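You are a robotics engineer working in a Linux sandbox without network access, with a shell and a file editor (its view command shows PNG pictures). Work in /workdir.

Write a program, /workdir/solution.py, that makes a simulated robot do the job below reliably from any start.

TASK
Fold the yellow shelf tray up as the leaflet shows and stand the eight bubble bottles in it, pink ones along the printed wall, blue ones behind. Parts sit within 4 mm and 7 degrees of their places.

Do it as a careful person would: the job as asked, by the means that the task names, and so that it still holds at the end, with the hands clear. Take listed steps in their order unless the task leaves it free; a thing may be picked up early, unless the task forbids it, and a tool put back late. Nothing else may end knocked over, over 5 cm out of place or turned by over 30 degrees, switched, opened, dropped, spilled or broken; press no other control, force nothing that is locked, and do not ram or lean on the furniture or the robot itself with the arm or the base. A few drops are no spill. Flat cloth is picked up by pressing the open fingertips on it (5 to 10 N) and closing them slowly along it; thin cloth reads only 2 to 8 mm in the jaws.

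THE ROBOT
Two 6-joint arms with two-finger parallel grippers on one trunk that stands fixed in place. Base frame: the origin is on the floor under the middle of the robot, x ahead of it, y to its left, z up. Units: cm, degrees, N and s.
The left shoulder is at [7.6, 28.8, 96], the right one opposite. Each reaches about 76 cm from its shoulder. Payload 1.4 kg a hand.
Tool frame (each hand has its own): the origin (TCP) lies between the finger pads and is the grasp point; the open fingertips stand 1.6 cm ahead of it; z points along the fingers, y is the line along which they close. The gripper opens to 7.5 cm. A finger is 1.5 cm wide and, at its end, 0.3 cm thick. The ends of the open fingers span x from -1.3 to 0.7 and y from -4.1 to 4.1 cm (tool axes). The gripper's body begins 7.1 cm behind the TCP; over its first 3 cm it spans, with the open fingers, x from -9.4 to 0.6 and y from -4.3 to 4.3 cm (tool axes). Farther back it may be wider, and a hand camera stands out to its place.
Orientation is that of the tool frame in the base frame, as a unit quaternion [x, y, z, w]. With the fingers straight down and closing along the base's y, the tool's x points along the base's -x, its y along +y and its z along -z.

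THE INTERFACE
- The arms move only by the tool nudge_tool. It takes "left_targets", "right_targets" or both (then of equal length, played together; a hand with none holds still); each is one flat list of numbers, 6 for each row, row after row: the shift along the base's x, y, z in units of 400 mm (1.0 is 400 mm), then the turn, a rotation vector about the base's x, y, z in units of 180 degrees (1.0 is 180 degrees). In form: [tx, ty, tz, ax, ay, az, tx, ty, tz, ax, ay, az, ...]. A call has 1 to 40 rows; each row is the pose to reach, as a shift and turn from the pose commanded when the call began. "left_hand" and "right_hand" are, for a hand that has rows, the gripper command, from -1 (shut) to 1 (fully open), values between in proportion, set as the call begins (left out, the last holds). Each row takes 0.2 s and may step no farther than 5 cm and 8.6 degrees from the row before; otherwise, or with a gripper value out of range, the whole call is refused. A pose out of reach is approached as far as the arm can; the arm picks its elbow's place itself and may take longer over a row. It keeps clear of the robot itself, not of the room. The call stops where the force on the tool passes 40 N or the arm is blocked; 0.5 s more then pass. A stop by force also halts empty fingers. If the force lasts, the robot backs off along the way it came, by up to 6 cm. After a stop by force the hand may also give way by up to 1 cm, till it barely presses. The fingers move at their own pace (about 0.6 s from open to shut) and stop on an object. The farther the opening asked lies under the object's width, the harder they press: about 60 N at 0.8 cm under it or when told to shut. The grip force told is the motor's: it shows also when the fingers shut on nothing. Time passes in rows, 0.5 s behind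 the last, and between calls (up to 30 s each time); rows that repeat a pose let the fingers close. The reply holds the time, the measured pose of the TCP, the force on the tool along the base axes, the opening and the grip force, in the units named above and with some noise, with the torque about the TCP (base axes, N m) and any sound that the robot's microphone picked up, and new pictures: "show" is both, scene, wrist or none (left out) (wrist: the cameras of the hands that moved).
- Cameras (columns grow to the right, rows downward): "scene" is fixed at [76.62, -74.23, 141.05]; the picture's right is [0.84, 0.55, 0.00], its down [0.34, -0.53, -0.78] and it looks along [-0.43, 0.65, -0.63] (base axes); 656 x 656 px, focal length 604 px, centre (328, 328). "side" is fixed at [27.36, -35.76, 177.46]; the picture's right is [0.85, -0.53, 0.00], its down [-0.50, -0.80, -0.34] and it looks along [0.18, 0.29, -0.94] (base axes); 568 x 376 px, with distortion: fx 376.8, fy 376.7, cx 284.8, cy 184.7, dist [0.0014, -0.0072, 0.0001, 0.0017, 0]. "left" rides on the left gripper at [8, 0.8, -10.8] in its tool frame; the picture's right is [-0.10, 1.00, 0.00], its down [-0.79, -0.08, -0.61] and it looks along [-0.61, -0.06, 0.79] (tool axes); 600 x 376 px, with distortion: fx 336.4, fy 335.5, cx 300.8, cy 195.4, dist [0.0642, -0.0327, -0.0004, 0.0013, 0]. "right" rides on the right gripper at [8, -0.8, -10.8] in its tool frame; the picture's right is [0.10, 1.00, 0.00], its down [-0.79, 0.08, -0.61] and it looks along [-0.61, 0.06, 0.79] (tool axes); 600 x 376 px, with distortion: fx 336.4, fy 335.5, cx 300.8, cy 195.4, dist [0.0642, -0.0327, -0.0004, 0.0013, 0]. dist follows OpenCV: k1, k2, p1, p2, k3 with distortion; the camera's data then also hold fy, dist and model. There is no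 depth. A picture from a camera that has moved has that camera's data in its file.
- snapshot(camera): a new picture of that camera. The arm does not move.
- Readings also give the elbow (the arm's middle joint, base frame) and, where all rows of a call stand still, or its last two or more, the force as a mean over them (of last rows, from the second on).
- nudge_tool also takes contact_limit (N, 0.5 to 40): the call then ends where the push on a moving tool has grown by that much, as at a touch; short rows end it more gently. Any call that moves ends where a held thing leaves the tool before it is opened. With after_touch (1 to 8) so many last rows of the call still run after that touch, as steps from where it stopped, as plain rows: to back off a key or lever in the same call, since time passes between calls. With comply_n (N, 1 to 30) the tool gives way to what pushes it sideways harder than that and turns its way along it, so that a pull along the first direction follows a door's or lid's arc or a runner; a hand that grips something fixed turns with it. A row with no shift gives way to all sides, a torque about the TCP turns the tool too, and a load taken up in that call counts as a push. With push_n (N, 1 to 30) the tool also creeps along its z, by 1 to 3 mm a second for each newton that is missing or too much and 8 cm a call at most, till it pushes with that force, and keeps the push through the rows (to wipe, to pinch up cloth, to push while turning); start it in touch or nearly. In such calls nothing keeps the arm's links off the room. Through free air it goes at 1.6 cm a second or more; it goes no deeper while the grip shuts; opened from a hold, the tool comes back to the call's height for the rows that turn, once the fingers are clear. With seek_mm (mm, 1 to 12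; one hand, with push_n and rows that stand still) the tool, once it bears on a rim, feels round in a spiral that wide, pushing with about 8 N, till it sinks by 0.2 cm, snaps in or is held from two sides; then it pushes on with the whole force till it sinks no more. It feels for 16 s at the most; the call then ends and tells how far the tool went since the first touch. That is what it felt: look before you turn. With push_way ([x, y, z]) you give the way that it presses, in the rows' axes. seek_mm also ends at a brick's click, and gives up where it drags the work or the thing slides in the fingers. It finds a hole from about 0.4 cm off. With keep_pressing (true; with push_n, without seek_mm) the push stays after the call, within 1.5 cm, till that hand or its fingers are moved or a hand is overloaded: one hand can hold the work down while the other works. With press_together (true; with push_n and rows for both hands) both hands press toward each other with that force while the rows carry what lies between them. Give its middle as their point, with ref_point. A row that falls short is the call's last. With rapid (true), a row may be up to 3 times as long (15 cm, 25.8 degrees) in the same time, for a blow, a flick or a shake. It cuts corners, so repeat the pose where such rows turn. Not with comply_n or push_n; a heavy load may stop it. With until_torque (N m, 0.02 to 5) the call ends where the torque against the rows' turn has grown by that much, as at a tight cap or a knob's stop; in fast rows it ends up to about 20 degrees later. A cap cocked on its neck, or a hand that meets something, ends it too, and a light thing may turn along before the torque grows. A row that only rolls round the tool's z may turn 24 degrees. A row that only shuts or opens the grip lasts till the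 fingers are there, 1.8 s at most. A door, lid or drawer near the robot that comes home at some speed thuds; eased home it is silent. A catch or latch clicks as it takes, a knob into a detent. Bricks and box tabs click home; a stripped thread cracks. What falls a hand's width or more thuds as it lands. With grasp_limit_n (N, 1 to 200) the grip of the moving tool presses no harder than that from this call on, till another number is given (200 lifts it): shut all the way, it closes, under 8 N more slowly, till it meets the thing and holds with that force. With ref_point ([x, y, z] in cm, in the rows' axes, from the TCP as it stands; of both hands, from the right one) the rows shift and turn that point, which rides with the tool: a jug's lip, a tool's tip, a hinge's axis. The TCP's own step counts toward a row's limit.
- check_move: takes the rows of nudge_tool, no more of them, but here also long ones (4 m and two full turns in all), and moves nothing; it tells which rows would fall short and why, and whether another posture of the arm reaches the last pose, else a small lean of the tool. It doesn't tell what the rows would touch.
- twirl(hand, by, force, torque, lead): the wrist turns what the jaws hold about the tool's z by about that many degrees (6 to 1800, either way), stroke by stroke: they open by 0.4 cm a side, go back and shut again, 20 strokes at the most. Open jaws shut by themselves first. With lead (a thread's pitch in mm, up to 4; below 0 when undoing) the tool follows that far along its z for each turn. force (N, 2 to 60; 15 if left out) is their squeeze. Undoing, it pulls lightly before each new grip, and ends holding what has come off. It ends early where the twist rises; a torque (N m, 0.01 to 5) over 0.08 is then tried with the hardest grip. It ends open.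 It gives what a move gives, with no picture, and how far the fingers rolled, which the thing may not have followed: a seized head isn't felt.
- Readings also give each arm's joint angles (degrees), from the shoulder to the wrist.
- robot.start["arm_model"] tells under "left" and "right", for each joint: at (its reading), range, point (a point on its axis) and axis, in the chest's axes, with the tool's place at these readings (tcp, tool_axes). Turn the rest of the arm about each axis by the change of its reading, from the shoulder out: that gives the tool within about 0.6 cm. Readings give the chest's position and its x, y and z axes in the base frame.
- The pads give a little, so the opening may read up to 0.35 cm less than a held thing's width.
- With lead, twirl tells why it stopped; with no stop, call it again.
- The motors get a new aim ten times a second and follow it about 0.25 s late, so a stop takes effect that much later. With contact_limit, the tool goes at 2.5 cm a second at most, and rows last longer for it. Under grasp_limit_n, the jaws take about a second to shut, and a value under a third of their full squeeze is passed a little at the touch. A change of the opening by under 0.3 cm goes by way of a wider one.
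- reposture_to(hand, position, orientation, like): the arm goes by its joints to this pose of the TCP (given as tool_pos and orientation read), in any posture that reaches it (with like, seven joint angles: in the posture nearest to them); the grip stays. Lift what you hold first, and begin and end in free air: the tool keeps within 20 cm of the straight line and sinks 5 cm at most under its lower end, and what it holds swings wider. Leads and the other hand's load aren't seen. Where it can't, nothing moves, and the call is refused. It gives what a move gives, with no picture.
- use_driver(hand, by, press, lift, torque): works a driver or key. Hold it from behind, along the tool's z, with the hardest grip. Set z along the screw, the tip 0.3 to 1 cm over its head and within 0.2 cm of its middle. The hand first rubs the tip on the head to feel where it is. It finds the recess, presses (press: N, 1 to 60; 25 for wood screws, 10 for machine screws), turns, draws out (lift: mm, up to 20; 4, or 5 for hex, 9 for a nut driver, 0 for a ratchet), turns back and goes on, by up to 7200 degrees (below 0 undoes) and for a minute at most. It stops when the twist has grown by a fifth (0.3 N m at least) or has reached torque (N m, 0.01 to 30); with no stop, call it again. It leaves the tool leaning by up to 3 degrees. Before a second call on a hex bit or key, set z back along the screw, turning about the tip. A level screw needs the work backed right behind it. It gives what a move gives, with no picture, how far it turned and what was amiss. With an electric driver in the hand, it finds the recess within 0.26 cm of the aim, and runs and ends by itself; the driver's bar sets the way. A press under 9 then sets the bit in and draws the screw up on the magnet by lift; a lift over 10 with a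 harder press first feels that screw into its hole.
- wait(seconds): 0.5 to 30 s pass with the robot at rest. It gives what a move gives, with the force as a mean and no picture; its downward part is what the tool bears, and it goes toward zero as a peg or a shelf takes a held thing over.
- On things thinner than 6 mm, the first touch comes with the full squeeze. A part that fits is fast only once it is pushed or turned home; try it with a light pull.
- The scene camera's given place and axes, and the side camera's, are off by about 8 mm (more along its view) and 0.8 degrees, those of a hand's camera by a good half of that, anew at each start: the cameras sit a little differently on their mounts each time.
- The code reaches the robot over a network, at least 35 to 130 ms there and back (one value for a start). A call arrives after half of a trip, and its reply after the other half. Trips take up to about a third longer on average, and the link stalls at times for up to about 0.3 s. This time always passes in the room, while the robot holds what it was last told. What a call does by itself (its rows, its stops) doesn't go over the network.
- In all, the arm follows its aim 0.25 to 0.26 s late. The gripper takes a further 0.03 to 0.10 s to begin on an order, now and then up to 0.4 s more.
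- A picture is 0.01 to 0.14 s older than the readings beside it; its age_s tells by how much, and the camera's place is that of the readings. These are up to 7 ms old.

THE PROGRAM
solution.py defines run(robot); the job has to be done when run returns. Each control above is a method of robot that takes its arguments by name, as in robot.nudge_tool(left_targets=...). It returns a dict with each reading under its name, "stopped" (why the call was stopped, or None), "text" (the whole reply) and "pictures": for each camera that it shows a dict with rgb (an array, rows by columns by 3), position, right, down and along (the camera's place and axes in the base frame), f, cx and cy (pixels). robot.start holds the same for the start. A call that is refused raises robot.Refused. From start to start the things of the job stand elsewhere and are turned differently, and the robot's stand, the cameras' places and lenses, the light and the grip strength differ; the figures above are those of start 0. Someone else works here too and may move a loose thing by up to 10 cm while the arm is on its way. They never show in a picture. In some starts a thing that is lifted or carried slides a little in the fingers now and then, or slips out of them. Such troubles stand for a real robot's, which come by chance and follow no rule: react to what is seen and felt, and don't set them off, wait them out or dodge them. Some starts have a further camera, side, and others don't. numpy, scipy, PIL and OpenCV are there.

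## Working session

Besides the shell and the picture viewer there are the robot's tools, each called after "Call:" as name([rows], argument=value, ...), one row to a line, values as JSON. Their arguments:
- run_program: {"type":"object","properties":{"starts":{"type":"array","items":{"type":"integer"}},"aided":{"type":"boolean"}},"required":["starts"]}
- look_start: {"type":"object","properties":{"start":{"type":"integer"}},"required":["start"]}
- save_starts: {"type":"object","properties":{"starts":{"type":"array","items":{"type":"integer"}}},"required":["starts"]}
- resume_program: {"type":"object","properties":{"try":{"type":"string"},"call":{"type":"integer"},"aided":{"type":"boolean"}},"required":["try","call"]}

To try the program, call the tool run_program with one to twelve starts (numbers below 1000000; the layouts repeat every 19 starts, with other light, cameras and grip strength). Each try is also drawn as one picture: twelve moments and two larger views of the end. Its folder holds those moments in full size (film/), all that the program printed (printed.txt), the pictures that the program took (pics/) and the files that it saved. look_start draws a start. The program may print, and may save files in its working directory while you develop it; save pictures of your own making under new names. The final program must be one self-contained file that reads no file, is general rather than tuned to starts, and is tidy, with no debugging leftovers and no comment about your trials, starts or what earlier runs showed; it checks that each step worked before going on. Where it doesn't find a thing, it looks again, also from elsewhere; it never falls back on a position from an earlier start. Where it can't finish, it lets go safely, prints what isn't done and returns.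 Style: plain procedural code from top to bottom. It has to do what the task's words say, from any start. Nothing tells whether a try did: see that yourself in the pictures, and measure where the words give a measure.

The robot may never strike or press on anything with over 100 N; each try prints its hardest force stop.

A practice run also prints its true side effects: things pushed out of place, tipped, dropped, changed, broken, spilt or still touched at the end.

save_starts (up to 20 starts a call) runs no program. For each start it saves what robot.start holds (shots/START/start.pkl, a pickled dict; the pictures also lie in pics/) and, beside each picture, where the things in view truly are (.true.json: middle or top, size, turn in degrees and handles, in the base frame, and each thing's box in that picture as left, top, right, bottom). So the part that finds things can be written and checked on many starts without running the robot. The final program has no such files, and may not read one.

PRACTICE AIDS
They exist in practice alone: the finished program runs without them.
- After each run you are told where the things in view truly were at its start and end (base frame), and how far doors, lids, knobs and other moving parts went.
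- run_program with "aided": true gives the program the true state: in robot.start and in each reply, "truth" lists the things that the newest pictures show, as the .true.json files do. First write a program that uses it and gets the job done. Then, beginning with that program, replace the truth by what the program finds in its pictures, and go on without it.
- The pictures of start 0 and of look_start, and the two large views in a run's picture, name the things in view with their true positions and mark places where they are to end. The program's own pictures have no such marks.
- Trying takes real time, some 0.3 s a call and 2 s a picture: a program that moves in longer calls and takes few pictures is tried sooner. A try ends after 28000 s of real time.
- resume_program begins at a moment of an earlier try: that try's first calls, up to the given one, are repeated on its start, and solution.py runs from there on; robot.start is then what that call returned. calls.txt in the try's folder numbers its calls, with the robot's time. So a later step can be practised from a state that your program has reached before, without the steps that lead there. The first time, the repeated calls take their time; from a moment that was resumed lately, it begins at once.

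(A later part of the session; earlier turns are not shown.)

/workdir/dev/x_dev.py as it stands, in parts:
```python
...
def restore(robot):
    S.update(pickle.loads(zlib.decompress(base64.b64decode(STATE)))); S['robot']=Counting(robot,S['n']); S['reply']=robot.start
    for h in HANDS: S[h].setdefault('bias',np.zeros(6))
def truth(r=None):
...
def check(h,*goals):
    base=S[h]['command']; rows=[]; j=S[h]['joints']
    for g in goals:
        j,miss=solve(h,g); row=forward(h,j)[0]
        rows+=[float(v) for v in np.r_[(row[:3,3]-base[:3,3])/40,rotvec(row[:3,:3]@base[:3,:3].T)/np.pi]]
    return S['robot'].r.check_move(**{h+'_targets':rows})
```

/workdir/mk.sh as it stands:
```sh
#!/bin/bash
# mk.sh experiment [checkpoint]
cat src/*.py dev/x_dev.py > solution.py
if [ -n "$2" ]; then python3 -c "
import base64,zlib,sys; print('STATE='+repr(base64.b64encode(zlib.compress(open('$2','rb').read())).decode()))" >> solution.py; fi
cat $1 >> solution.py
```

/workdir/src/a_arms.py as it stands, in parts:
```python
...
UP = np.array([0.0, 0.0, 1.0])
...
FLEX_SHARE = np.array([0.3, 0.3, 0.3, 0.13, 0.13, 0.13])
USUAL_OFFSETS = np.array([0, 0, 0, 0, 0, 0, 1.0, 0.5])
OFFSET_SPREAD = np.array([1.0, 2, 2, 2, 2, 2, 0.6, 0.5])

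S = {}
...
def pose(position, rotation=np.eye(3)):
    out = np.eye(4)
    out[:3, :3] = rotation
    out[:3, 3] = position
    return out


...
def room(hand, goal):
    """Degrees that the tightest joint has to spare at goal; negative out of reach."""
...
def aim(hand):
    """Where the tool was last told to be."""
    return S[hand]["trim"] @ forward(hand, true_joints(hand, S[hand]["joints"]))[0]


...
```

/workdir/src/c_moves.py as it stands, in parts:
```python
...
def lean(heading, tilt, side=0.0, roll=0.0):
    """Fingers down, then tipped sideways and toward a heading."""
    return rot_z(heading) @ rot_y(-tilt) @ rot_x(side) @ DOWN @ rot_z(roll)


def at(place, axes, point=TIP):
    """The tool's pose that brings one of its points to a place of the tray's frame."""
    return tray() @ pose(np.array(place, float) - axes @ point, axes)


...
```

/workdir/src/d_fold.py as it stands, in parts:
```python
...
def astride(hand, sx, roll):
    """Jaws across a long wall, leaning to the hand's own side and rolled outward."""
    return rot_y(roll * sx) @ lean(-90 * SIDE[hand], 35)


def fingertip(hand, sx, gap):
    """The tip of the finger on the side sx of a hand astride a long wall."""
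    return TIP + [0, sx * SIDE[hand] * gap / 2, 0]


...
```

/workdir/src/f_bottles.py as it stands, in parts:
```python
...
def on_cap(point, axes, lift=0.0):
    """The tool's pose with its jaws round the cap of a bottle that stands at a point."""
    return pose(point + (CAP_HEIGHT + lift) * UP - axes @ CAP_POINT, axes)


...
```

```bash
cd /workdir && sed -i 's/0, 1.0, 0.5\])/0, 1.2, 0.8])/; s/2, 0.6, 0.5\])/2, 0.5, 0.3])/' src/a_arms.py && sed -i "s/    for h in HANDS: S\[h\].setdefault('bias',np.zeros(6))/    for h in HANDS: S[h]['offsets']=np.r_[S[h]['offsets'],0][:8]/" dev/x_dev.py && cat > dev/e42.py <<'E'
@guard
def run(robot):
    restore(robot); h='left'
    p=np.array([19.8,18.8,74])
    for hd in (-40,-70,-100,-130,0,40,70):
        for t in (0,-10):
            g=on_cap(p,lean(hd,t)); G=[pose(8*UP)@g,g]
            r=check(h,*G)
            if hd==-40: print({k:v for k,v in r.items() if k!='pictures'})
            print(hd,t,round(min(room(h,x) for x in G)),r['text'][:150].replace('\n',' '))
    h='right'; ok=check(h,aim(h))['text']; print(ok)
    for y,yaw in ((-10,0),(0,0),(10,0),(5,-17),(10,20)):
        for x in range(42,29,-1):
            S['place']=np.array([x,y,yaw],float)
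            r=check(h,at((-8,-5.5,14),astride(h,-1,5)),at((-8,-5.5,8),astride(h,-1,5)),at((-11,-5.5,0),astride(h,-1,10),fingertip(h,-1,7.2)),at((-4.5,-5.5,.2),astride(h,-1,-21),fingertip(h,1,6)))
            if 'meet' in r['text']: print(y,yaw,x,r['text'][:130]); break
E
./mk.sh dev/e42.py runs/092_start5/ck_survey.pkl
```

```text
(no output)
```

Call:
resume_program(try="092_start5", call=37, aided=true)

```text
start 5: the program ran to its end; ended at 70 s after 73 calls; force stops 0; side effects: none; picture: runs/093_start5/film.png
truly, at the start (base frame, cm): yellow shelf tray middle [31.8, 4.7, 74.1], turned -99.0 degrees; small bubble bottle middle [20.5, 18.7, 79.9], turned 11.0 degrees; small bubble bottle middle [27.7, -31.1, 79.9], turned 19.0 degrees; small bubble bottle middle [42.5, 30.4, 79.9], turned 26.0 degrees; small bubble bottle middle [22.9, -41.5, 79.9], turned 67.0 degrees; small bubble bottle middle [35.6, -28.0, 79.9], turned -17.0 degrees; small bubble bottle middle [28.9, 32.7, 79.9], turned -12.0 degrees; small bubble bottle middle [50.2, -37.7, 79.9], turned 52.0 degrees; small bubble bottle middle [47.6, 39.1, 79.9], turned 43.0 degrees; yellow shelf tray left outer wall middle [33.8, 17.6, 74.1], turned to 0.0 degrees (shut 90.0, open 0.0); yellow shelf tray left front ear middle [26.0, 18.3, 74.1], turned to -0.0 degrees (shut 90.0, open 0.0); yellow shelf tray left wall top middle [34.2, 20.3, 74.1], turned to -0.0 degrees (shut 90.0, open 0.0); yellow shelf tray left inner wall middle [34.6, 23.0, 74.1], turned to -0.0 degrees (shut 90.0, open 0.0); yellow shelf tray front wall middle [24.0, 5.9, 74.1], turned to -0.0 degrees (shut 90.0, open 0.0); yellow shelf tray left back ear middle [41.4, 16.0, 74.1], turned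 to 0.0 degrees (shut 90.0, open 0.0); yellow shelf tray back wall middle [39.6, 3.5, 74.1], turned to -0.0 degrees (shut 90.0, open 0.0)
truly, at the end (base frame, cm): yellow shelf tray middle [31.8, 4.7, 74.1], turned -99.0 degrees; small bubble bottle middle [20.5, 18.7, 79.9], turned 11.0 degrees; small bubble bottle middle [27.7, -31.1, 79.9], turned 19.0 degrees; small bubble bottle middle [42.5, 30.4, 79.9], turned 26.0 degrees; small bubble bottle middle [22.9, -41.5, 79.9], turned 67.0 degrees; small bubble bottle middle [35.6, -28.0, 79.9], turned -17.0 degrees; small bubble bottle middle [28.9, 32.7, 79.9], turned -12.0 degrees; small bubble bottle middle [50.2, -37.7, 79.9], turned 52.0 degrees; small bubble bottle middle [47.6, 39.1, 79.9], turned 43.0 degrees; yellow shelf tray left inner wall middle [34.6, 23.0, 74.1], turned to -0.0 degrees (shut 90.0, open 0.0); yellow shelf tray left wall top middle [34.2, 20.3, 74.1], turned to -0.0 degrees (shut 90.0, open 0.0); yellow shelf tray left front ear middle [26.0, 18.3, 74.1], turned to -0.0 degrees (shut 90.0, open 0.0); yellow shelf tray left outer wall middle [33.8, 17.6, 74.1], turned to 0.0 degrees (shut 90.0, open 0.0); yellow shelf tray right inner wall middle [29.0, -13.6, 74.1], turned to -0.0 degrees (shut 90.0, open 0.0); yellow shelf tray right wall top middle [29.4, -10.9, 74.1], turned to -0.0 degrees (shut 90.0, open 0.0); yellow shelf tray left back ear middle [41.4, 16.0, 74.1], turned to 0.0 degrees (shut 90.0, open 0.0)
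truly, parts that move: yellow shelf tray left outer wall turns from 90 (shut) to 0 (open) degrees: 0 at the start, 0 to 0 on the way, 0 at the end; yellow shelf tray left front ear turns from 90 (shut) to 0 (open) degrees: -0 at the start, -0 to -0 on the way, -0 at the end; yellow shelf tray left wall top turns from 90 (shut) to 0 (open) degrees: -0 at the start, -0 to -0 on the way, -0 at the end; yellow shelf tray left inner wall turns from 90 (shut) to 0 (open) degrees: -0 at the start, -0 to -0 on the way, -0 at the end; yellow shelf tray front wall turns from 90 (shut) to 0 (open) degrees: -0 at the start, -0 to -0 on the way, -0 at the end; yellow shelf tray left back ear turns from 90 (shut) to 0 (open) degrees: 0 at the start, 0 to 0 on the way, 0 at the end; yellow shelf tray back wall turns from 90 (shut) to 0 (open) degrees: -0 at the start, -0 to -0 on the way, -0 at the end; yellow shelf tray right inner wall turns from 90 (shut) to 0 (open) degrees: -0 at the start, -0 to -0 on the way, -0 at the end
oves': 'turns', 'axis': [-0.99, 0.15, 0.0], 'pivot': [29.5, -10.5, 74.1], 'now': -0.0, 'shut_open': [90.0, 0.0]}, {'name': 'yellow shelf tray left back ear', 'centre': [41.4, 16.0, 74.1], 'handles': [[41.3, 17.9, 74.1]], 'moves': 'turns', 'axis': [0.99, -0.15, 0.0], 'pivot': [41.2, 13.6, 74.1], 'now': 0.0, 'shut_open': [90.0, 0.0]}]}
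-40 -10 16 every row is in reach
-70 0 22 left hand would fall short: row 2 (row 2: the arm would meet the robot's body; short by 2.0 cm and 0.0 degrees; no clear posture reaches the last pose
-70 -10 16 left hand would fall short: row 2 (row 2: the arm would meet the robot's body; short by 2.0 cm and 0.0 degrees; no clear posture reaches the last pose
-100 0 21 left hand would fall short: row 2 (row 2: the arm would meet the robot's body; short by 1.9 cm and 0.0 degrees; no clear posture reaches the last pose
-100 -10 18 left hand would fall short: row 2 (row 2: the arm would meet the robot's body; short by 2.0 cm and 0.0 degrees; no clear posture reaches the last pose
-130 0 20 left hand would fall short: row 2 (row 2: the arm would meet the robot's body; short by 0.8 cm and 0.0 degrees; no clear posture reaches the last pose
-130 -10 20 left hand would fall short: row 2 (row 2: the arm would meet the robot's body; short by 1.1 cm and 0.0 degrees; no clear posture reaches the last pose
0 0 22 every row is in reach
0 -10 17 every row is in reach
40 0 20 every row is in reach
40 -10 19 every row is in reach
70 0 19 left hand would fall short: row 2 (row 2: the arm would meet the robot's body; short by 2.0 cm and 0.0 degrees; no clear posture reaches the last pose
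70 -10 20 left hand would fall short: row 2 (row 2: the arm would meet the robot's body; short by 1.9 cm and 0.0 degrees; no clear posture reaches the last pose
every row is in reach
-10 0 31 right hand would fall short: row 3 (row 3: the arm would meet the robot's body; short by 1.5 cm and 1.0 degrees; another posture o
0 0 31 right hand would fall short: row 3 (row 3: the arm would meet the robot's body; short by 2.9 cm and 2.0 degrees; another posture o
10 0 32 right hand would fall short: row 3 (row 3: the arm would meet the robot's body; short by 1.2 cm and 1.0 degrees; another posture o
5 -17 33 right hand would fall short: row 3 (row 3: the arm would meet the robot's body; short by 5.6 cm and 4.0 degrees; another posture o
10 20 30 right hand would fall short: row 3 (row 3: the arm would meet the robot's body; short by 1.3 cm and 1.0 degrees; another posture o
```

```bash
cd /workdir; ls; wc -l src/*.py dev/x_dev.py; cat mk.sh; cat src/a_arms.py
```

```text
ck_pre.pkl
dev
mk.sh
pics
runs
shots
solution.py
src
start0
  271 src/a_arms.py
  403 src/b_vision.py
  125 src/b_w_table.py
   79 src/c_moves.py
   56 src/d0_survey.py
  236 src/d_fold.py
  107 src/e_ends.py
  118 src/f_bottles.py
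   77 dev/x_dev.py
 1472 total
#!/bin/bash
# mk.sh experiment [checkpoint]
cat src/*.py dev/x_dev.py > solution.py
if [ -n "$2" ]; then python3 -c "
import base64,zlib,sys; print('STATE='+repr(base64.b64encode(zlib.compress(open('$2','rb').read())).decode()))" >> solution.py; fi
cat $1 >> solution.py
"""Fold a roll-end shelf tray and stand eight bottles in it.

Units are cm, degrees and N. The tray's frame has its origin on the table under the middle
of its floor, x toward the back wall, y toward the left end and z up.
"""
import re

import cv2
import numpy as np
from scipy import ndimage
from scipy.optimize import least_squares
from scipy.spatial.transform import Rotation

HANDS = ("left", "right")
SIDE = {"left": 1, "right": -1}
OTHER = {"left": "right", "right": "left"}
JOINTS = [0, 1, 3, 4, 5, 6]
TABLE_Z = 74.0
UP = np.array([0.0, 0.0, 1.0])
DOWN = np.diag([-1.0, 1.0, -1.0])
TIP = np.array([0.6, 0.0, 1.6])
SERVO_GAIN = np.array([400.0, 420, 420, 13, 12, 10])
FLEX_SHARE = np.array([0.3, 0.3, 0.3, 0.13, 0.13, 0.13])
USUAL_OFFSETS = np.array([0, 0, 0, 0, 0, 0, 1.2, 0.8])
OFFSET_SPREAD = np.array([1.0, 2, 2, 2, 2, 2, 0.5, 0.3])

S = {}


class Trouble(Exception):
    """A step that could not be done."""


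class Halted(Trouble):
    """A move that the robot cut short."""


# ---------------------------------------------------------------- geometry

def unit(v):
    v = np.asarray(v, float)
    return v / np.linalg.norm(v, axis=-1, keepdims=True)


def turn(axis, degrees):
    x, y, z = axis
    k = np.array([[0, -z, y], [z, 0, -x], [-y, x, 0]], float)
    a = np.radians(degrees)
    return np.eye(3) + np.sin(a) * k + (1 - np.cos(a)) * k @ k


def rot_x(degrees):
    return turn((1, 0, 0), degrees)


def rot_y(degrees):
    return turn((0, 1, 0), degrees)


def rot_z(degrees):
    return turn((0, 0, 1), degrees)


def rotvec(matrix):
    return Rotation.from_matrix(matrix).as_rotvec()


def from_rotvec(vector):
    return cv2.Rodrigues(np.asarray(vector, float))[0]


def pose(position, rotation=np.eye(3)):
    out = np.eye(4)
    out[:3, :3] = rotation
    out[:3, 3] = position
    return out


def inverse(frame):
    return pose(-frame[:3, :3].T @ frame[:3, 3], frame[:3, :3].T)


def apply(frame, points):
    return np.asarray(points, float) @ frame[:3, :3].T + frame[:3, 3]


def blend(a, b, t):
    swing = from_rotvec(t * rotvec(b[:3, :3] @ a[:3, :3].T))
    return pose(a[:3, 3] + t * (b[:3, 3] - a[:3, 3]), swing @ a[:3, :3])


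def apart(a, b):
    """Distance and angle between two poses."""
    angle = np.degrees(np.linalg.norm(rotvec(b[:3, :3] @ a[:3, :3].T)))
    return np.linalg.norm(b[:3, 3] - a[:3, 3]), angle


# ---------------------------------------------------------------- arms

def load_arms(start):
    chest = np.array(start["chest position"], float)
    for hand in HANDS:
        model = start["arm_model"][hand]
        axes = Rotation.from_matrix(np.array(model["tool_axes"]).T).as_matrix()
        S[hand] = {
            "at": np.array(model["at"])[JOINTS],
            "range": np.array(model["range"])[JOINTS],
            "points": np.array(model["point"])[JOINTS] + chest,
            "axes": unit(np.array(model["axis"])[JOINTS]),
            "home": pose(np.array(model["tcp"]) + chest, axes),
            "offsets": USUAL_OFFSETS,
            "trim": np.eye(4),
            "bias": np.zeros(6),
            "command": reading(hand, start),
            "joints": np.array(start[hand + "_joint angles"])[JOINTS],
        }


def reading(hand, reply):
    axes = Rotation.from_quat(reply[hand + "_orientation"]).as_matrix()
    return pose(reply[hand + "_tool_pos"], axes)


def forward(hand, joints):
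    """The tool's pose, with each joint's place and axis."""
    arm = S[hand]
    frame, points, axes = np.eye(4), [], []
    for point, axis, angle in zip(arm["points"], arm["axes"], joints - arm["at"]):
        points.append(apply(frame, point))
        axes.append(frame[:3, :3] @ axis)
        swing = turn(axis, angle)
        frame = frame @ pose(point - swing @ point, swing)
    return frame @ arm["home"], np.array(points), np.array(axes)


def true_joints(hand, joints, offsets=None):
    """Joint angles with their zero errors and the sag of wrist and shoulder."""
    offsets = S[hand]["offsets"] if offsets is None else offsets
    out = joints + offsets[:6]
    out[3] += offsets[6] * np.sin(np.radians(joints[1:4].sum()))
    out[1] += offsets[7] * np.sin(np.radians(joints[1]))
    return out


def solve(hand, goal, joints=None):
    """Joint readings that put the tool at goal, and how far they miss it."""
    arm = S[hand]
    if joints is None:
        dx, dy = goal[:2, 3] - arm["points"][0, :2]
        joints = np.array([np.degrees(np.arctan2(dy, dx)) * arm["axes"][0, 2], 30, 70, 50, 90, 0])
    for _ in range(30):
        tool, points, axes = forward(hand, true_joints(hand, joints))
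        error = np.r_[goal[:3, 3] - tool[:3, 3], 20 * rotvec(goal[:3, :3] @ tool[:3, :3].T)]
        if np.linalg.norm(error) < 0.01:
            break
        jacobian = np.vstack([np.cross(axes, tool[:3, 3] - points).T, 20 * axes.T])
        step = np.degrees(np.linalg.solve(jacobian.T @ jacobian + np.eye(6), jacobian.T @ error))
        step *= min(1.0, 25 / np.abs(step).max())
        joints = np.clip(joints + step, *arm["range"].T)
    return joints, np.linalg.norm(error)


def room(hand, goal):
    """Degrees that the tightest joint has to spare at goal; negative out of reach."""
    joints, miss = solve(hand, goal)
    if miss > 0.05:
        return -miss
    low, high = S[hand]["range"].T
    return min((joints - low - [0, 0, 14, 0, 0, 0]).min(), (high - joints).min())


def corrected(hand, read, joints, offsets=None, bias=0.0):
    """Where the tool truly is when the motors tell the pose read."""
    true = forward(hand, true_joints(hand, joints - FLEX_SHARE * bias, offsets))[0]
    return true @ inverse(forward(hand, joints)[0]) @ read


def tool(hand):
    joints = np.array(S["reply"][hand + "_joint angles"])[JOINTS]
    return S[hand]["trim"] @ corrected(hand, reading(hand, S["reply"]), joints, bias=S[hand]["bias"])


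def aim(hand):
    """Where the tool was last told to be."""
    return S[hand]["trim"] @ forward(hand, true_joints(hand, S[hand]["joints"]))[0]


def joints_now(hand):
    """The joint angles, refined on the finer reading of the tool's pose."""
    joints = np.array(S["reply"][hand + "_joint angles"])[JOINTS]
    return solve(hand, inverse(S[hand]["trim"]) @ tool(hand), joints)[0]


def bias_for(hand, goal, force, point=TIP):
    """The joint offsets with which the soft joints exert a force (base axes) at a point of the tool."""
    joints = solve(hand, inverse(S[hand]["trim"]) @ goal, S[hand]["joints"])[0]
    frame, points, axes = forward(hand, true_joints(hand, joints))
    torques = np.cross(axes, apply(frame, point) - points) @ force / 100
    return np.degrees(torques / SERVO_GAIN) / (1 - FLEX_SHARE)


def line(start, goal, step=3.0, swing=6.5):
    distance, angle = apart(start, goal)
    count = max(1, int(np.ceil(distance / step)), int(np.ceil(angle / swing)))
    return [blend(start, goal, (i + 1) / count) for i in range(count)]


def through(hand, goals, step=3.0, swing=6.5):
    path = [aim(hand)]
    for goal in goals:
        path += line(path[-1], goal, step, swing)
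    return path[1:]


def play(paths, grips=None, hold=0, biases=None, **options):
    """Run the hands through their lists of poses, while their biases fade to the new ones."""
    count, commands = 0, {}
    for hand, path in paths.items():
        arm, commands[hand] = S[hand], []
        joints, bias = arm["joints"], (biases or {}).get(hand, np.zeros(6))
        steps = max(len(path), int(np.abs(bias - arm["bias"]).max() / 2) + 1)
        for i in range(steps):
            goal = path[(i + 1) * len(path) // steps - 1] if (i + 1) * len(path) >= steps else aim(hand)
            joints, miss = solve(hand, inverse(arm["trim"]) @ goal, joints)
            if miss > 0.3:
                raise Trouble(f"the {hand} arm cannot reach {goal[:3, 3].round(1)}")
            now = arm["bias"] + (bias - arm["bias"]) * (i + 1) / steps
            commands[hand].append((forward(hand, joints + now)[0], joints, now))
        count = max(count, steps + hold)
    for hand, gap in (grips or {}).items():
        options[hand + "_hand"] = float(np.clip(gap / 3.75 - 1, -1, 1))
    for first in range(0, count, 40):
        rows = {hand: (rows + rows[-1:] * count)[first:min(count, first + 40)] for hand, rows in commands.items()}
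        for hand in rows:
            base = S[hand]["command"]
            options[hand + "_targets"] = [
                float(value) for row, _, _ in rows[hand]
                for value in np.r_[(row[:3, 3] - base[:3, 3]) / 40,
                                   rotvec(row[:3, :3] @ base[:3, :3].T) / np.pi]]
        reply = S["reply"] = S["robot"].nudge_tool(**options)
        S["clicks"] = S.get("clicks", 0) + str(reply.get("heard", "")).count("click")
        short = re.search(r"out of reach.*?row (\d+)", reply["text"])
        for hand in rows:
            arm = S[hand]
            arm["command"], arm["joints"], arm["bias"] = rows[hand][int(short[1]) - 1 if short else -1]
        if reply["stopped"]:
            halted = [hand for hand in HANDS if hand in rows or f"({hand} hand)" in reply["stopped"]]
            for hand in halted:
                S[hand].update(bias=np.zeros(6), command=reading(hand, reply), adrift=True)
                S[hand]["joints"] = joints_now(hand)
            if "left the tool" in reply["stopped"] and not any(S[hand].get("holds") for hand in halted):
                rest = {hand: through(hand, path[-1:], 0.5, 3) for hand, path in paths.items()}
                return play(rest, None, hold, biases, **options)
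        if reply["stopped"] or short:
            raise Halted(reply["stopped"] or "a pose was out of reach")


def resync(hand):
    """After a stop the robot's aim is known only roughly: in free air, give it an absolute one."""
    arm = S[hand]
    command = forward(hand, arm["joints"])[0]
    S["reply"] = S["robot"].reposture_to(
        hand=hand, position=command[:3, 3].tolist(), like=np.insert(arm["joints"], 2, 0).tolist(),
        orientation=Rotation.from_matrix(command[:3, :3]).as_quat().tolist())
    arm.update(command=command, bias=np.zeros(6), adrift=False)


def go(hand, *goals, step=3.0, swing=6.5, gap=None, bias=None, **options):
    grips = None if gap is None else {hand: gap}
    biases = None if bias is None else {hand: bias}
    play({hand: through(hand, goals, step, swing)}, grips, biases=biases, **options)
```

```bash
cd /workdir; cat src/b_vision.py
```

```text
# ---------------------------------------------------------------- cameras

def camera_pose(picture):
    axes = np.column_stack([picture["right"], picture["down"], picture["along"]])
    return pose(picture["position"], Rotation.from_matrix(axes).as_matrix())


def project(picture, points):
    """Pixels of points given in the camera's frame."""
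    depth = np.maximum(points[..., 2], 0.5)
    x, y = np.clip(points[..., 0] / depth, -9, 9), np.clip(points[..., 1] / depth, -9, 9)
    k1, k2, p1, p2, k3 = picture.get("dist", np.zeros(5))
    r = np.minimum(x * x + y * y, 1.4)
    gain = 1 + r * (k1 + r * (k2 + r * k3))
    u = picture["f"] * (x * gain + 2 * p1 * x * y + p2 * (r + 2 * x * x)) + picture["cx"]
    v = picture.get("fy", picture["f"]) * (y * gain + p1 * (r + 2 * y * y) + 2 * p2 * x * y)
    return np.stack([u, v + picture["cy"]], -1)


def sample(image, pixels, outside=np.nan):
    return ndimage.map_coordinates(image, [pixels[..., 1], pixels[..., 0]], order=1, cval=outside)


def make_view(picture):
    rgb = picture["rgb"].astype(np.float32)
    red, green, blue = rgb[..., 0], rgb[..., 1], rgb[..., 2]
    view = dict(picture, light=rgb.max(2), pose=camera_pose(picture))
    around = cv2.morphologyEx(cv2.GaussianBlur(view["light"], (0, 0), 0.8), cv2.MORPH_CLOSE, np.ones((7, 7)))
    view["yellow"] = cv2.GaussianBlur(0.8 * np.minimum(red, 1.25 * green) - blue, (0, 0), 0.6) / (around + 10)
    view["card"] = (view["yellow"] > 0.27) & (green > 0.55 * red) & (green < 1.05 * red)
    for colour, strength in (("blue", blue - red), ("pink", np.minimum(red, 1.6 * blue) - green),
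                             ("red", red - 0.5 * blue - np.maximum(green, blue))):
        view[colour] = cv2.GaussianBlur(strength / (view["light"] + 15), (0, 0), 0.7)
    return view


def hand_view(hand, reply):
    view = make_view(reply["pictures"][hand])
    view.update(hand=hand, read=reading(hand, reply), gap=reply[hand + "_finger_gap"],
                joints=np.array(reply[hand + "_joint angles"])[JOINTS], bias=S[hand]["bias"],
                other=(tool(OTHER[hand]), reply[OTHER[hand] + "_finger_gap"]))
    if "mount" in S[hand]:
        view["covered"] = mask_hands(view)
    return view


def snap(camera):
    if camera not in HANDS:
        return make_view(S["robot"].snapshot(camera=camera)["pictures"][camera])
    S["reply"] = S["robot"].nudge_tool(**{camera + "_targets": [0.0] * 6}, show="wrist")
    return hand_view(camera, S["reply"])


def hand_camera(view, offsets=None):
    hand = view["hand"]
    return corrected(hand, view["read"], view["joints"], offsets, view["bias"]) @ S[hand]["mount"]


FINGER = np.array([(0.7, 0, 1.7), (-0.8, 0, 1.7), (0.7, 0.4, 1.7), (0.7, 2.5, -5.1), (0.7, 0, -7.1), (0.7, 2.5, -7.1),
                   (-7, 0, -5.3), (-7, 2, -7.1)])
PALM = np.array([(x, y, z) for x in (-9.4, 0.7) for y in (-4.5, 4.5) for z in (-7.1, -12)])
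STALK = np.array([(x, y, z) for x in (0, 10) for y in (-2.3, 2.3) for z in (-9, -14)])


def mask_hands(view):
    """The pixels that the robot's own hands cover."""
    mask, own = np.zeros(view["light"].shape, np.uint8), inverse(S[view["hand"]]["mount"])
    other, other_gap = view["other"]
    for frame, gap, parts in ((own, view["gap"], []), (inverse(hand_camera(view)) @ other, other_gap, [PALM, STALK])):
        for part in parts + [(FINGER + [0, gap / 2, 0]) * [1, side, 1] for side in (1, -1)]:
            points = apply(frame, part)
            if points[:, 2].max() > 3:
                cv2.fillConvexPoly(mask, cv2.convexHull(project(view, points).astype(np.int32)), 1)
    mask[int(project(view, apply(own, [(0.8, -6, -6.6), (0.8, 6, -6.6)]))[:, 1].min()):] = 1
    return cv2.dilate(mask, np.ones((13, 13))).astype(np.float32)


def edge_normals(view, points, tangents, outward):
    """Pixels of edge points given in the camera's frame, with the edges' outward normals."""
    pixels = project(view, points)
    along = project(view, points + 0.02 * tangents) - pixels
    normals = unit(along[:, ::-1] * [1, -1] + 1e-9)
    side = ((project(view, points + 0.02 * outward) - pixels) * normals).sum(1)
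    return pixels, normals * np.where(side < 0, -1, 1)[:, None]


def find_steps(image, pixels, normals, reach):
    """The steepest fall of the image along each normal: its offset, and its height."""
    offsets = np.arange(-reach - 2, reach + 2.01, 0.5)
    profile = sample(image, pixels[:, None] + offsets[:, None] * normals[:, None])
    fall = np.nan_to_num(profile[:, :-4] - profile[:, 4:])
    best = np.clip((fall * (1 - 0.3 * np.abs(offsets[2:-2]) / (reach + 1))).argmax(1), 1, fall.shape[1] - 2)
    before, peak, after = (fall[np.arange(len(best)), best + i] for i in (-1, 0, 1))
    fine = np.clip(0.5 * (before - after) / np.minimum(before - 2 * peak + after, -1e-6), -1, 1)
    offset = offsets[best + 2] + 0.5 * fine
    return offset, np.where(np.abs(offset) <= reach, peak, 0)


FINGER_EDGES = (
    ((0.6, 0.33, 1.3), (0.61, 0.76, -1.12), np.linspace(0.1, 0.85, 8), (0, 1, 0)),
    ((0.61, 0.76, -1.12), (0.63, 2.4, -5.11), np.linspace(0.1, 0.7, 6), (0, 1, 0)),
    ((0.6, 0.0, 1.6), (0.6, 0.2, 1.6), np.linspace(0.4, 0.8, 4), (0.6, 0, 0.8)),
    ((-1.01, 0.0, 1.2), (-4.32, 0.18, -2.5), np.linspace(0.1, 0.9, 6), (0, -1, 0)),
)


def fit_mount(views):
    """The hand camera's pose in the tool's frame, from the outline of the open fingers."""
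    nominal = inverse(views[0]["read"]) @ views[0]["pose"]
    points, tangents, outward = [], [], []
    for a, b, shares, normal in FINGER_EDGES:
        a, b = np.array(a), np.array(b)
        for mirror in ([1, 1, 1], [1, -1, 1]):
            points += list((a + shares[:, None] * (b - a) + [0, views[0]["gap"] / 2, 0]) * mirror)
            tangents += [(b - a) * mirror] * len(shares)
            outward += [np.array(normal) * mirror] * len(shares)
    points, tangents, outward = np.array(points), np.array(tangents), np.array(outward)
    dark = -np.minimum(np.max([view["light"] for view in views], 0), 140)

    def mount(x):
        return pose(nominal[:3, 3] + x[:3], from_rotvec(x[3:]) @ nominal[:3, :3])

    x = np.zeros(6)
    for reach in (30, 18, 10, 5, 3):
        to_camera = inverse(mount(x))
        axes = to_camera[:3, :3].T
        pixels, normals = edge_normals(views[0], apply(to_camera, points), tangents @ axes, outward @ axes)
        offset, height = find_steps(dark, pixels, normals, reach)
        found = pixels + offset[:, None] * normals

        def misfit(x):
            error = ((project(views[0], apply(inverse(mount(x)), points)) - found) * normals).sum(1)
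            return np.r_[error[height > 20], x[:3] / 2, x[3:] / (0.002 if reach > 5 else 0.015)]

        x = least_squares(misfit, x, loss="cauchy", f_scale=reach / 4).x
    return mount(x), (np.abs(offset[height > 20]) < 1).sum()


# ---------------------------------------------------------------- the tray's shape

CARD = 0.3
WALL_HINGE, WALL_EDGE = 5.44, 10.35
EAR_HINGE, EAR_EDGE = 10.2, 15.24
END_HINGE, TOP_HINGE, INNER_HINGE, INNER_EDGE = 10.52, 15.43, 16.11, 20.82


def make_panels():
    """Each panel's parent, hinge point, hinge axis and outline on the flat blank."""
    panels = {"floor": (None, None, None, np.array([(1, 1), (-1, 1), (-1, -1), (1, -1)]) * (WALL_HINGE, END_HINGE))}
    for sx in (1, -1):
        outline = [(WALL_HINGE, -10.3), (WALL_EDGE, -10.3), (WALL_EDGE, 10.3), (WALL_HINGE, 10.3)]
        panels["wall", sx] = ("floor", (sx * WALL_HINGE, 0), (0, -sx, 0), np.array(outline) * (sx, 1))
        for sy in (1, -1):
            outline = [(5.65, EAR_HINGE), (10.15, EAR_HINGE), (9.98, 12.73), (8.55, EAR_EDGE), (6.0, EAR_EDGE), (5.65, 14.9)]
            panels["ear", sx, sy] = (("wall", sx), (0, sy * EAR_HINGE), (sy, 0, 0), np.array(outline) * (sx, sy))
    for sy in (1, -1):
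        parent = "floor"
        for name, near, far, near_width, far_width in (
                ("outer", END_HINGE, TOP_HINGE, 5.45, 5.45), ("top", TOP_HINGE, INNER_HINGE, 5.2, 5.2),
                ("inner", INNER_HINGE, INNER_EDGE, 5.18, 4.89)):
            outline = [(-near_width, near), (near_width, near), (far_width, far), (-far_width, far)]
            panels[name, sy] = (parent, (0, sy * near), (sy, 0, 0), np.array(outline) * (1, sy))
            parent = (name, sy)
    return panels


def make_edge_points(panels):
    """Points along all panel edges and slot rims: panel, place, tangent, outward way, kind."""
    outlines = [(name, panel[3], False) for name, panel in panels.items()]
    slot = np.array([(1.72, 9.65), (3.99, 9.65), (3.99, 10.1), (1.72, 10.1)])
    outlines += [("floor", slot * (sx, sy), True) for sx in (1, -1) for sy in (1, -1)]
    rows = []
    for name, outline, is_slot in outlines:
        for a, b in zip(outline, np.roll(outline, -1, 0)):
            tangent = unit(b - a)
            normal = np.array([tangent[1], -tangent[0]])
            normal *= np.sign(normal @ (a - outline.mean(0))) * (-1 if is_slot else 1)
            creased = (a[1] == b[1] and abs(a[1]) not in (EAR_EDGE, INNER_EDGE)) or abs(a[0]) == abs(b[0]) == WALL_HINGE
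            kind = SLOT if is_slot else CREASE if creased else CUT
            count = int(np.linalg.norm(b - a) / 0.5 + 0.5)
            for share in (np.arange(count) + 1) / (count + 1):
                point = a + share * (b - a)
                on_tab = name[0] == "inner" and abs(point[1]) > INNER_EDGE - 0.01 and 1.6 < abs(point[0]) < 4.1
                if not on_tab:
                    rows.append([list(panels).index(name), *point, CARD / 2, *tangent, 0, *normal, 0, kind])
    rows = np.array(rows)
    return rows[:, 0].astype(int), rows[:, 1:4], rows[:, 4:7], rows[:, 7:10], rows[:, 10]


CUT, CREASE, SLOT = range(3)
PANELS = make_panels()
FOLDS = list(PANELS)[1:]
EDGE_PANEL, EDGE_POINT, EDGE_TANGENT, EDGE_OUTWARD, EDGE_KIND = make_edge_points(PANELS)


def panel_frames(angles):
    """For each panel, the map from the flat blank to the tray folded by these angles."""
    frames = {"floor": np.eye(4)}
    for name in FOLDS:
        parent, point, axis, _ = PANELS[name]
        point, swing = np.array([*point, CARD / 2]), turn(axis, angles[name])
        frames[name] = frames[parent] @ pose(point - swing @ point, swing)
    return frames


def outlines(angles):
    frames = panel_frames(angles)
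    return [apply(frames[name], np.c_[panel[3], np.full(len(panel[3]), CARD / 2)]) for name, panel in PANELS.items()]


def borne_by(names):
    """Which edge points move when one of these creases folds."""
    moving = set(names)
    for name in FOLDS:
        if PANELS[name][0] in moving:
            moving.add(name)
    return np.array([name in moving for name in PANELS])[EDGE_PANEL]


def tray_frame(place):
    return pose((place[0], place[1], TABLE_Z), rot_z(place[2]))


def panel_maps(to_camera, angles):
    return to_camera @ np.array(list(panel_frames(angles).values()))


def carry(maps, vectors, shift=1):
    return np.einsum("nij,nj->ni", maps[:, :3, :3], vectors) + shift * maps[:, :3, 3]


def card_depth(maps, points):
    """Depth of the nearest panel on the camera's ray through each point."""
    nearest = np.full(len(points), np.inf)
    for frame, (_, _, _, outline) in zip(maps, PANELS.values()):
        eye, rays = inverse(frame)[:3, 3], points @ frame[:3, :3]
        share = (CARD / 2 - eye[2]) / (rays[:, 2] + 1e-9)
        hits = (eye[:2] + share[:, None] * rays[:, :2])[:, None] - outline
        sides = np.roll(outline, -1, 0) - outline
        turns = hits[..., 0] * sides[:, 1] - hits[..., 1] * sides[:, 0]
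        inside = ((turns > 0).all(1) | (turns < 0).all(1)) & (share > 0)
        nearest = np.where(inside, np.minimum(nearest, share * points[:, 2]), nearest)
    return nearest


def match_edges(view, to_camera, angles, reach, chosen=slice(None)):
    """Pair the rims of the panels' faces with the picture's; also tells how many should show."""
    maps = panel_maps(to_camera, angles)
    panel, kind, flat = EDGE_PANEL[chosen], EDGE_KIND[chosen], EDGE_POINT[chosen]
    facing = -(unit(carry(maps[panel], flat)) * maps[panel, :3, 2]).sum(1)
    flat = flat + np.sign(facing)[:, None] * UP * CARD / 2
    points, outward = carry(maps[panel], flat), carry(maps[panel], EDGE_OUTWARD[chosen], 0)
    pixels, normals = edge_normals(view, points, carry(maps[panel], EDGE_TANGENT[chosen], 0), outward)
    pixel = points[:, 2] / view["f"]
    beyond = card_depth(maps, points + np.c_[normals, np.zeros(len(normals))] * (0.2 + 3 * pixel[:, None]))
    cut_shows = -(unit(points) * outward).sum(1) * CARD > 1.5 * pixel
    expected = (np.isinf(beyond) | ((kind == CUT) & cut_shows) | ((kind == SLOT) & (reach <= 10)))
    expected &= (card_depth(maps, points) > points[:, 2] - 0.5) & (points[:, 2] > 3) & (np.abs(facing) > 0.1)
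    expected &= (facing > 0) | (panel != list(PANELS).index(("wall", -1)))
    offset, height = find_steps(view["yellow"], pixels, normals, reach)
    found = pixels + offset[:, None] * normals
    expected &= sample(view["covered"], pixels, 1) < 0.5
    good = expected & (height > 0.08) & (sample(view["covered"], found, 1) < 0.5)
    good &= sample(view["yellow"], found - 2 * normals, 0) > 0.3
    return (panel[good], flat[good], found[good], normals[good]), expected.sum()


def edge_misfit(view, to_camera, angles, matches):
    panel, flat, found, normals = matches
    return ((project(view, carry(panel_maps(to_camera, angles)[panel], flat)) - found) * normals).sum(1)


def top_view(view, camera, z, xs, ys):
    """The card mask as seen on a level plane: 1 card, -1 something else, 0 unseen or dark."""
    grid = np.stack([*np.meshgrid(xs, ys), np.full((len(ys), len(xs)), z)], -1)
    points = apply(inverse(camera), grid)
    image = np.where(view["card"], 1.0, np.where(view["light"] > 70, -1.0, 0.0))
    return (sample(image, project(view, points), 0) * (points[..., 2] > 3)).astype(np.float32)


def search_blank(views, cameras):
    """Rough place of the flat blank, and the share of it that the views show."""
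    cell, half = 0.5, 48
    xs, ys = np.arange(-10, 100, cell), np.arange(-65, 65, cell)
    votes = np.clip(sum(top_view(v, c, TABLE_Z, xs, ys) for v, c in zip(views, cameras)), -0.5, 1)
    shapes, best = outlines(dict.fromkeys(FOLDS, 0.0)), (-np.inf, None)
    for yaw in np.arange(-90, 90, 1.5):
        stencil = np.zeros((2 * half + 1,) * 2, np.float32)
        for shape in shapes:
            cv2.fillPoly(stencil, [np.round(((shape @ rot_z(yaw).T)[:, :2] / cell + half) * 16).astype(np.int32)], 1, shift=4)
        rim = cv2.dilate(stencil, np.ones((7, 7))) - stencil
        scores = cv2.matchTemplate(votes, stencil - 0.7 * rim, cv2.TM_CCORR) / stencil.sum()
        _, score, _, (column, row) = cv2.minMaxLoc(scores)
        if score > best[0]:
            best = (score, np.array([xs[column + half], ys[row + half], yaw]))
    return best[1], best[0]


def shifted(camera, x, about):
    """The camera turned by x[3:] about a point and moved by x[:3]."""
    swing = from_rotvec(x[3:6])
    return pose(about - swing @ about + x[:3], swing) @ camera


def sight(view, camera):
    """Correct a camera's pose on the flat blank; gives it in the tray's frame, with a weight for its errors."""
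    tray, flat, x = tray_frame(S["place"]), dict.fromkeys(FOLDS, 0.0), np.zeros(6)

    def misfit(x):
        to_camera = inverse(shifted(camera, x, tray[:3, 3])) @ tray
        return np.r_[edge_misfit(view, to_camera, flat, matches), x[:3] * reach / 8, x[3:] * reach * 4]

    for reach in (25, 15, 8, 4, 3):
        matches = match_edges(view, inverse(shifted(camera, x, tray[:3, 3])) @ tray, flat, reach)[0]
        fit = least_squares(misfit, x, loss="cauchy", f_scale=reach / 4)
        x = fit.x
    lever = np.eye(6)
    lever[:3, 3:] = np.cross(np.eye(3), tray[:3, 3] - camera[:3, 3]).T
    spread = 3 * np.linalg.inv(fit.jac.T @ fit.jac) + lever @ np.diag(np.repeat([0.08, 0.003], 3) ** 2) @ lever.T
    return {"view": view, "camera": inverse(tray) @ shifted(camera, x, tray[:3, 3]),
            "weight": np.linalg.inv(np.linalg.cholesky(spread)), "agreeing": (np.abs(fit.fun[:-6]) < 1.5).sum()}


def calibrate(sightings):
    """Fit both arms' joint errors and the blank's place to sightings of it; gives the misfit that is left."""
    def misfit(x):
        offsets, tray = dict(zip(HANDS, x[3:].reshape(2, -1))), tray_frame(x)
        out = [(offsets[hand] - USUAL_OFFSETS) / OFFSET_SPREAD for hand in HANDS]
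        for sighting in sightings:
            view = sighting["view"]
            error = hand_camera(view, offsets[view["hand"]]) @ inverse(tray @ sighting["camera"])
            out.append(sighting["weight"] @ np.r_[apply(error, tray[:3, 3]) - tray[:3, 3], rotvec(error[:3, :3])])
        return np.concatenate(out)

    fit = least_squares(misfit, np.r_[S["place"], S["left"]["offsets"], S["right"]["offsets"]], loss="soft_l1", f_scale=2)
    S["place"], S["angles"] = fit.x[:3], dict.fromkeys(FOLDS, 0.0)
    S["left"]["offsets"], S["right"]["offsets"] = fit.x[3:].reshape(2, -1)
    return np.sqrt(np.mean(fit.fun[len(fit.x) - 3:] ** 2))


def fit_tray(views, cameras, reaches, chosen=slice(None)):
    """Refine the tray's place and folds; gives the cameras as corrected and the share of edges that agree."""
    prior = np.r_[S["place"], [S["angles"][name] for name in FOLDS], np.zeros(6 * len(views))]
    slack = [2.0 if S["angles"][name] else 0.0 for name in FOLDS]
    spread = np.r_[3, 3, 10, slack, [0.2, 0.2, 0.3, 0.02, 0.02, 0.01] * len(views)]

    def unpack(x):
        tray, nudges = tray_frame(x), x[3 + len(FOLDS):].reshape(-1, 6)
        moved = [shifted(camera, nudge, tray[:3, 3]) for camera, nudge in zip(cameras, nudges)]
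        return moved, [inverse(camera) @ tray for camera in moved], dict(zip(FOLDS, x[3:]))

    def errors(x):
        _, frames, angles = unpack(x)
        return np.concatenate([edge_misfit(view, frame, angles, match)
                               for view, frame, (match, _) in zip(views, frames, matches)])

    def misfit(z):
        error = errors(prior + z * spread) / scale
        return np.r_[0.5 * np.sign(error) * np.sqrt(np.log1p(error ** 2)), z]

    z = np.zeros(len(prior))
    for reach in reaches:
        _, frames, angles = unpack(prior + z * spread)
        matches = [match_edges(view, frame, angles, reach, chosen) for view, frame in zip(views, frames)]
        scale = max(0.7, reach / 4)
        z = least_squares(misfit, z, max_nfev=6).x
    x = prior + z * spread
    moved, _, S["angles"] = unpack(x)
    S["place"] = x[:3]
    return moved, (np.abs(errors(x)) < 1.5).sum() / max(40, sum(count for _, count in matches))


def best_guess(views, cameras, guesses):
    """Of some sets of crease angles, the one that the pictures bear out best."""
    chosen = borne_by(guesses[0])

    def score(guess):
        angles, total = {**S["angles"], **guess}, 0
        for view, camera in zip(views, cameras):
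            frame = inverse(camera) @ tray_frame(S["place"])
            matches, count = match_edges(view, frame, angles, 7, chosen)
            total += np.exp(-edge_misfit(view, frame, angles, matches) ** 2 / 30).sum() - 0.4 * count
        return total

    return max(guesses, key=score)


def span(name, low, high):
    return [{name: angle + 0.01} for angle in np.arange(low, high, 2.5)]


def track(views, guesses=None):
    """Update the tray's place and folds; creases that may have moved far are picked from guesses."""
    cameras = [hand_camera(view) for view in views]
    if guesses:
        moved, _ = fit_tray(views, cameras, (24, 14, 8, 4), ~borne_by(guesses[0]))
        S["angles"].update(best_guess(views, moved, guesses))
    return fit_tray(views, cameras, (14, 8, 4, 3) if guesses else (24, 14, 8, 4, 3))[1]


def look(*hands, guesses=None):
    return track([snap(hand) for hand in hands], guesses)
```

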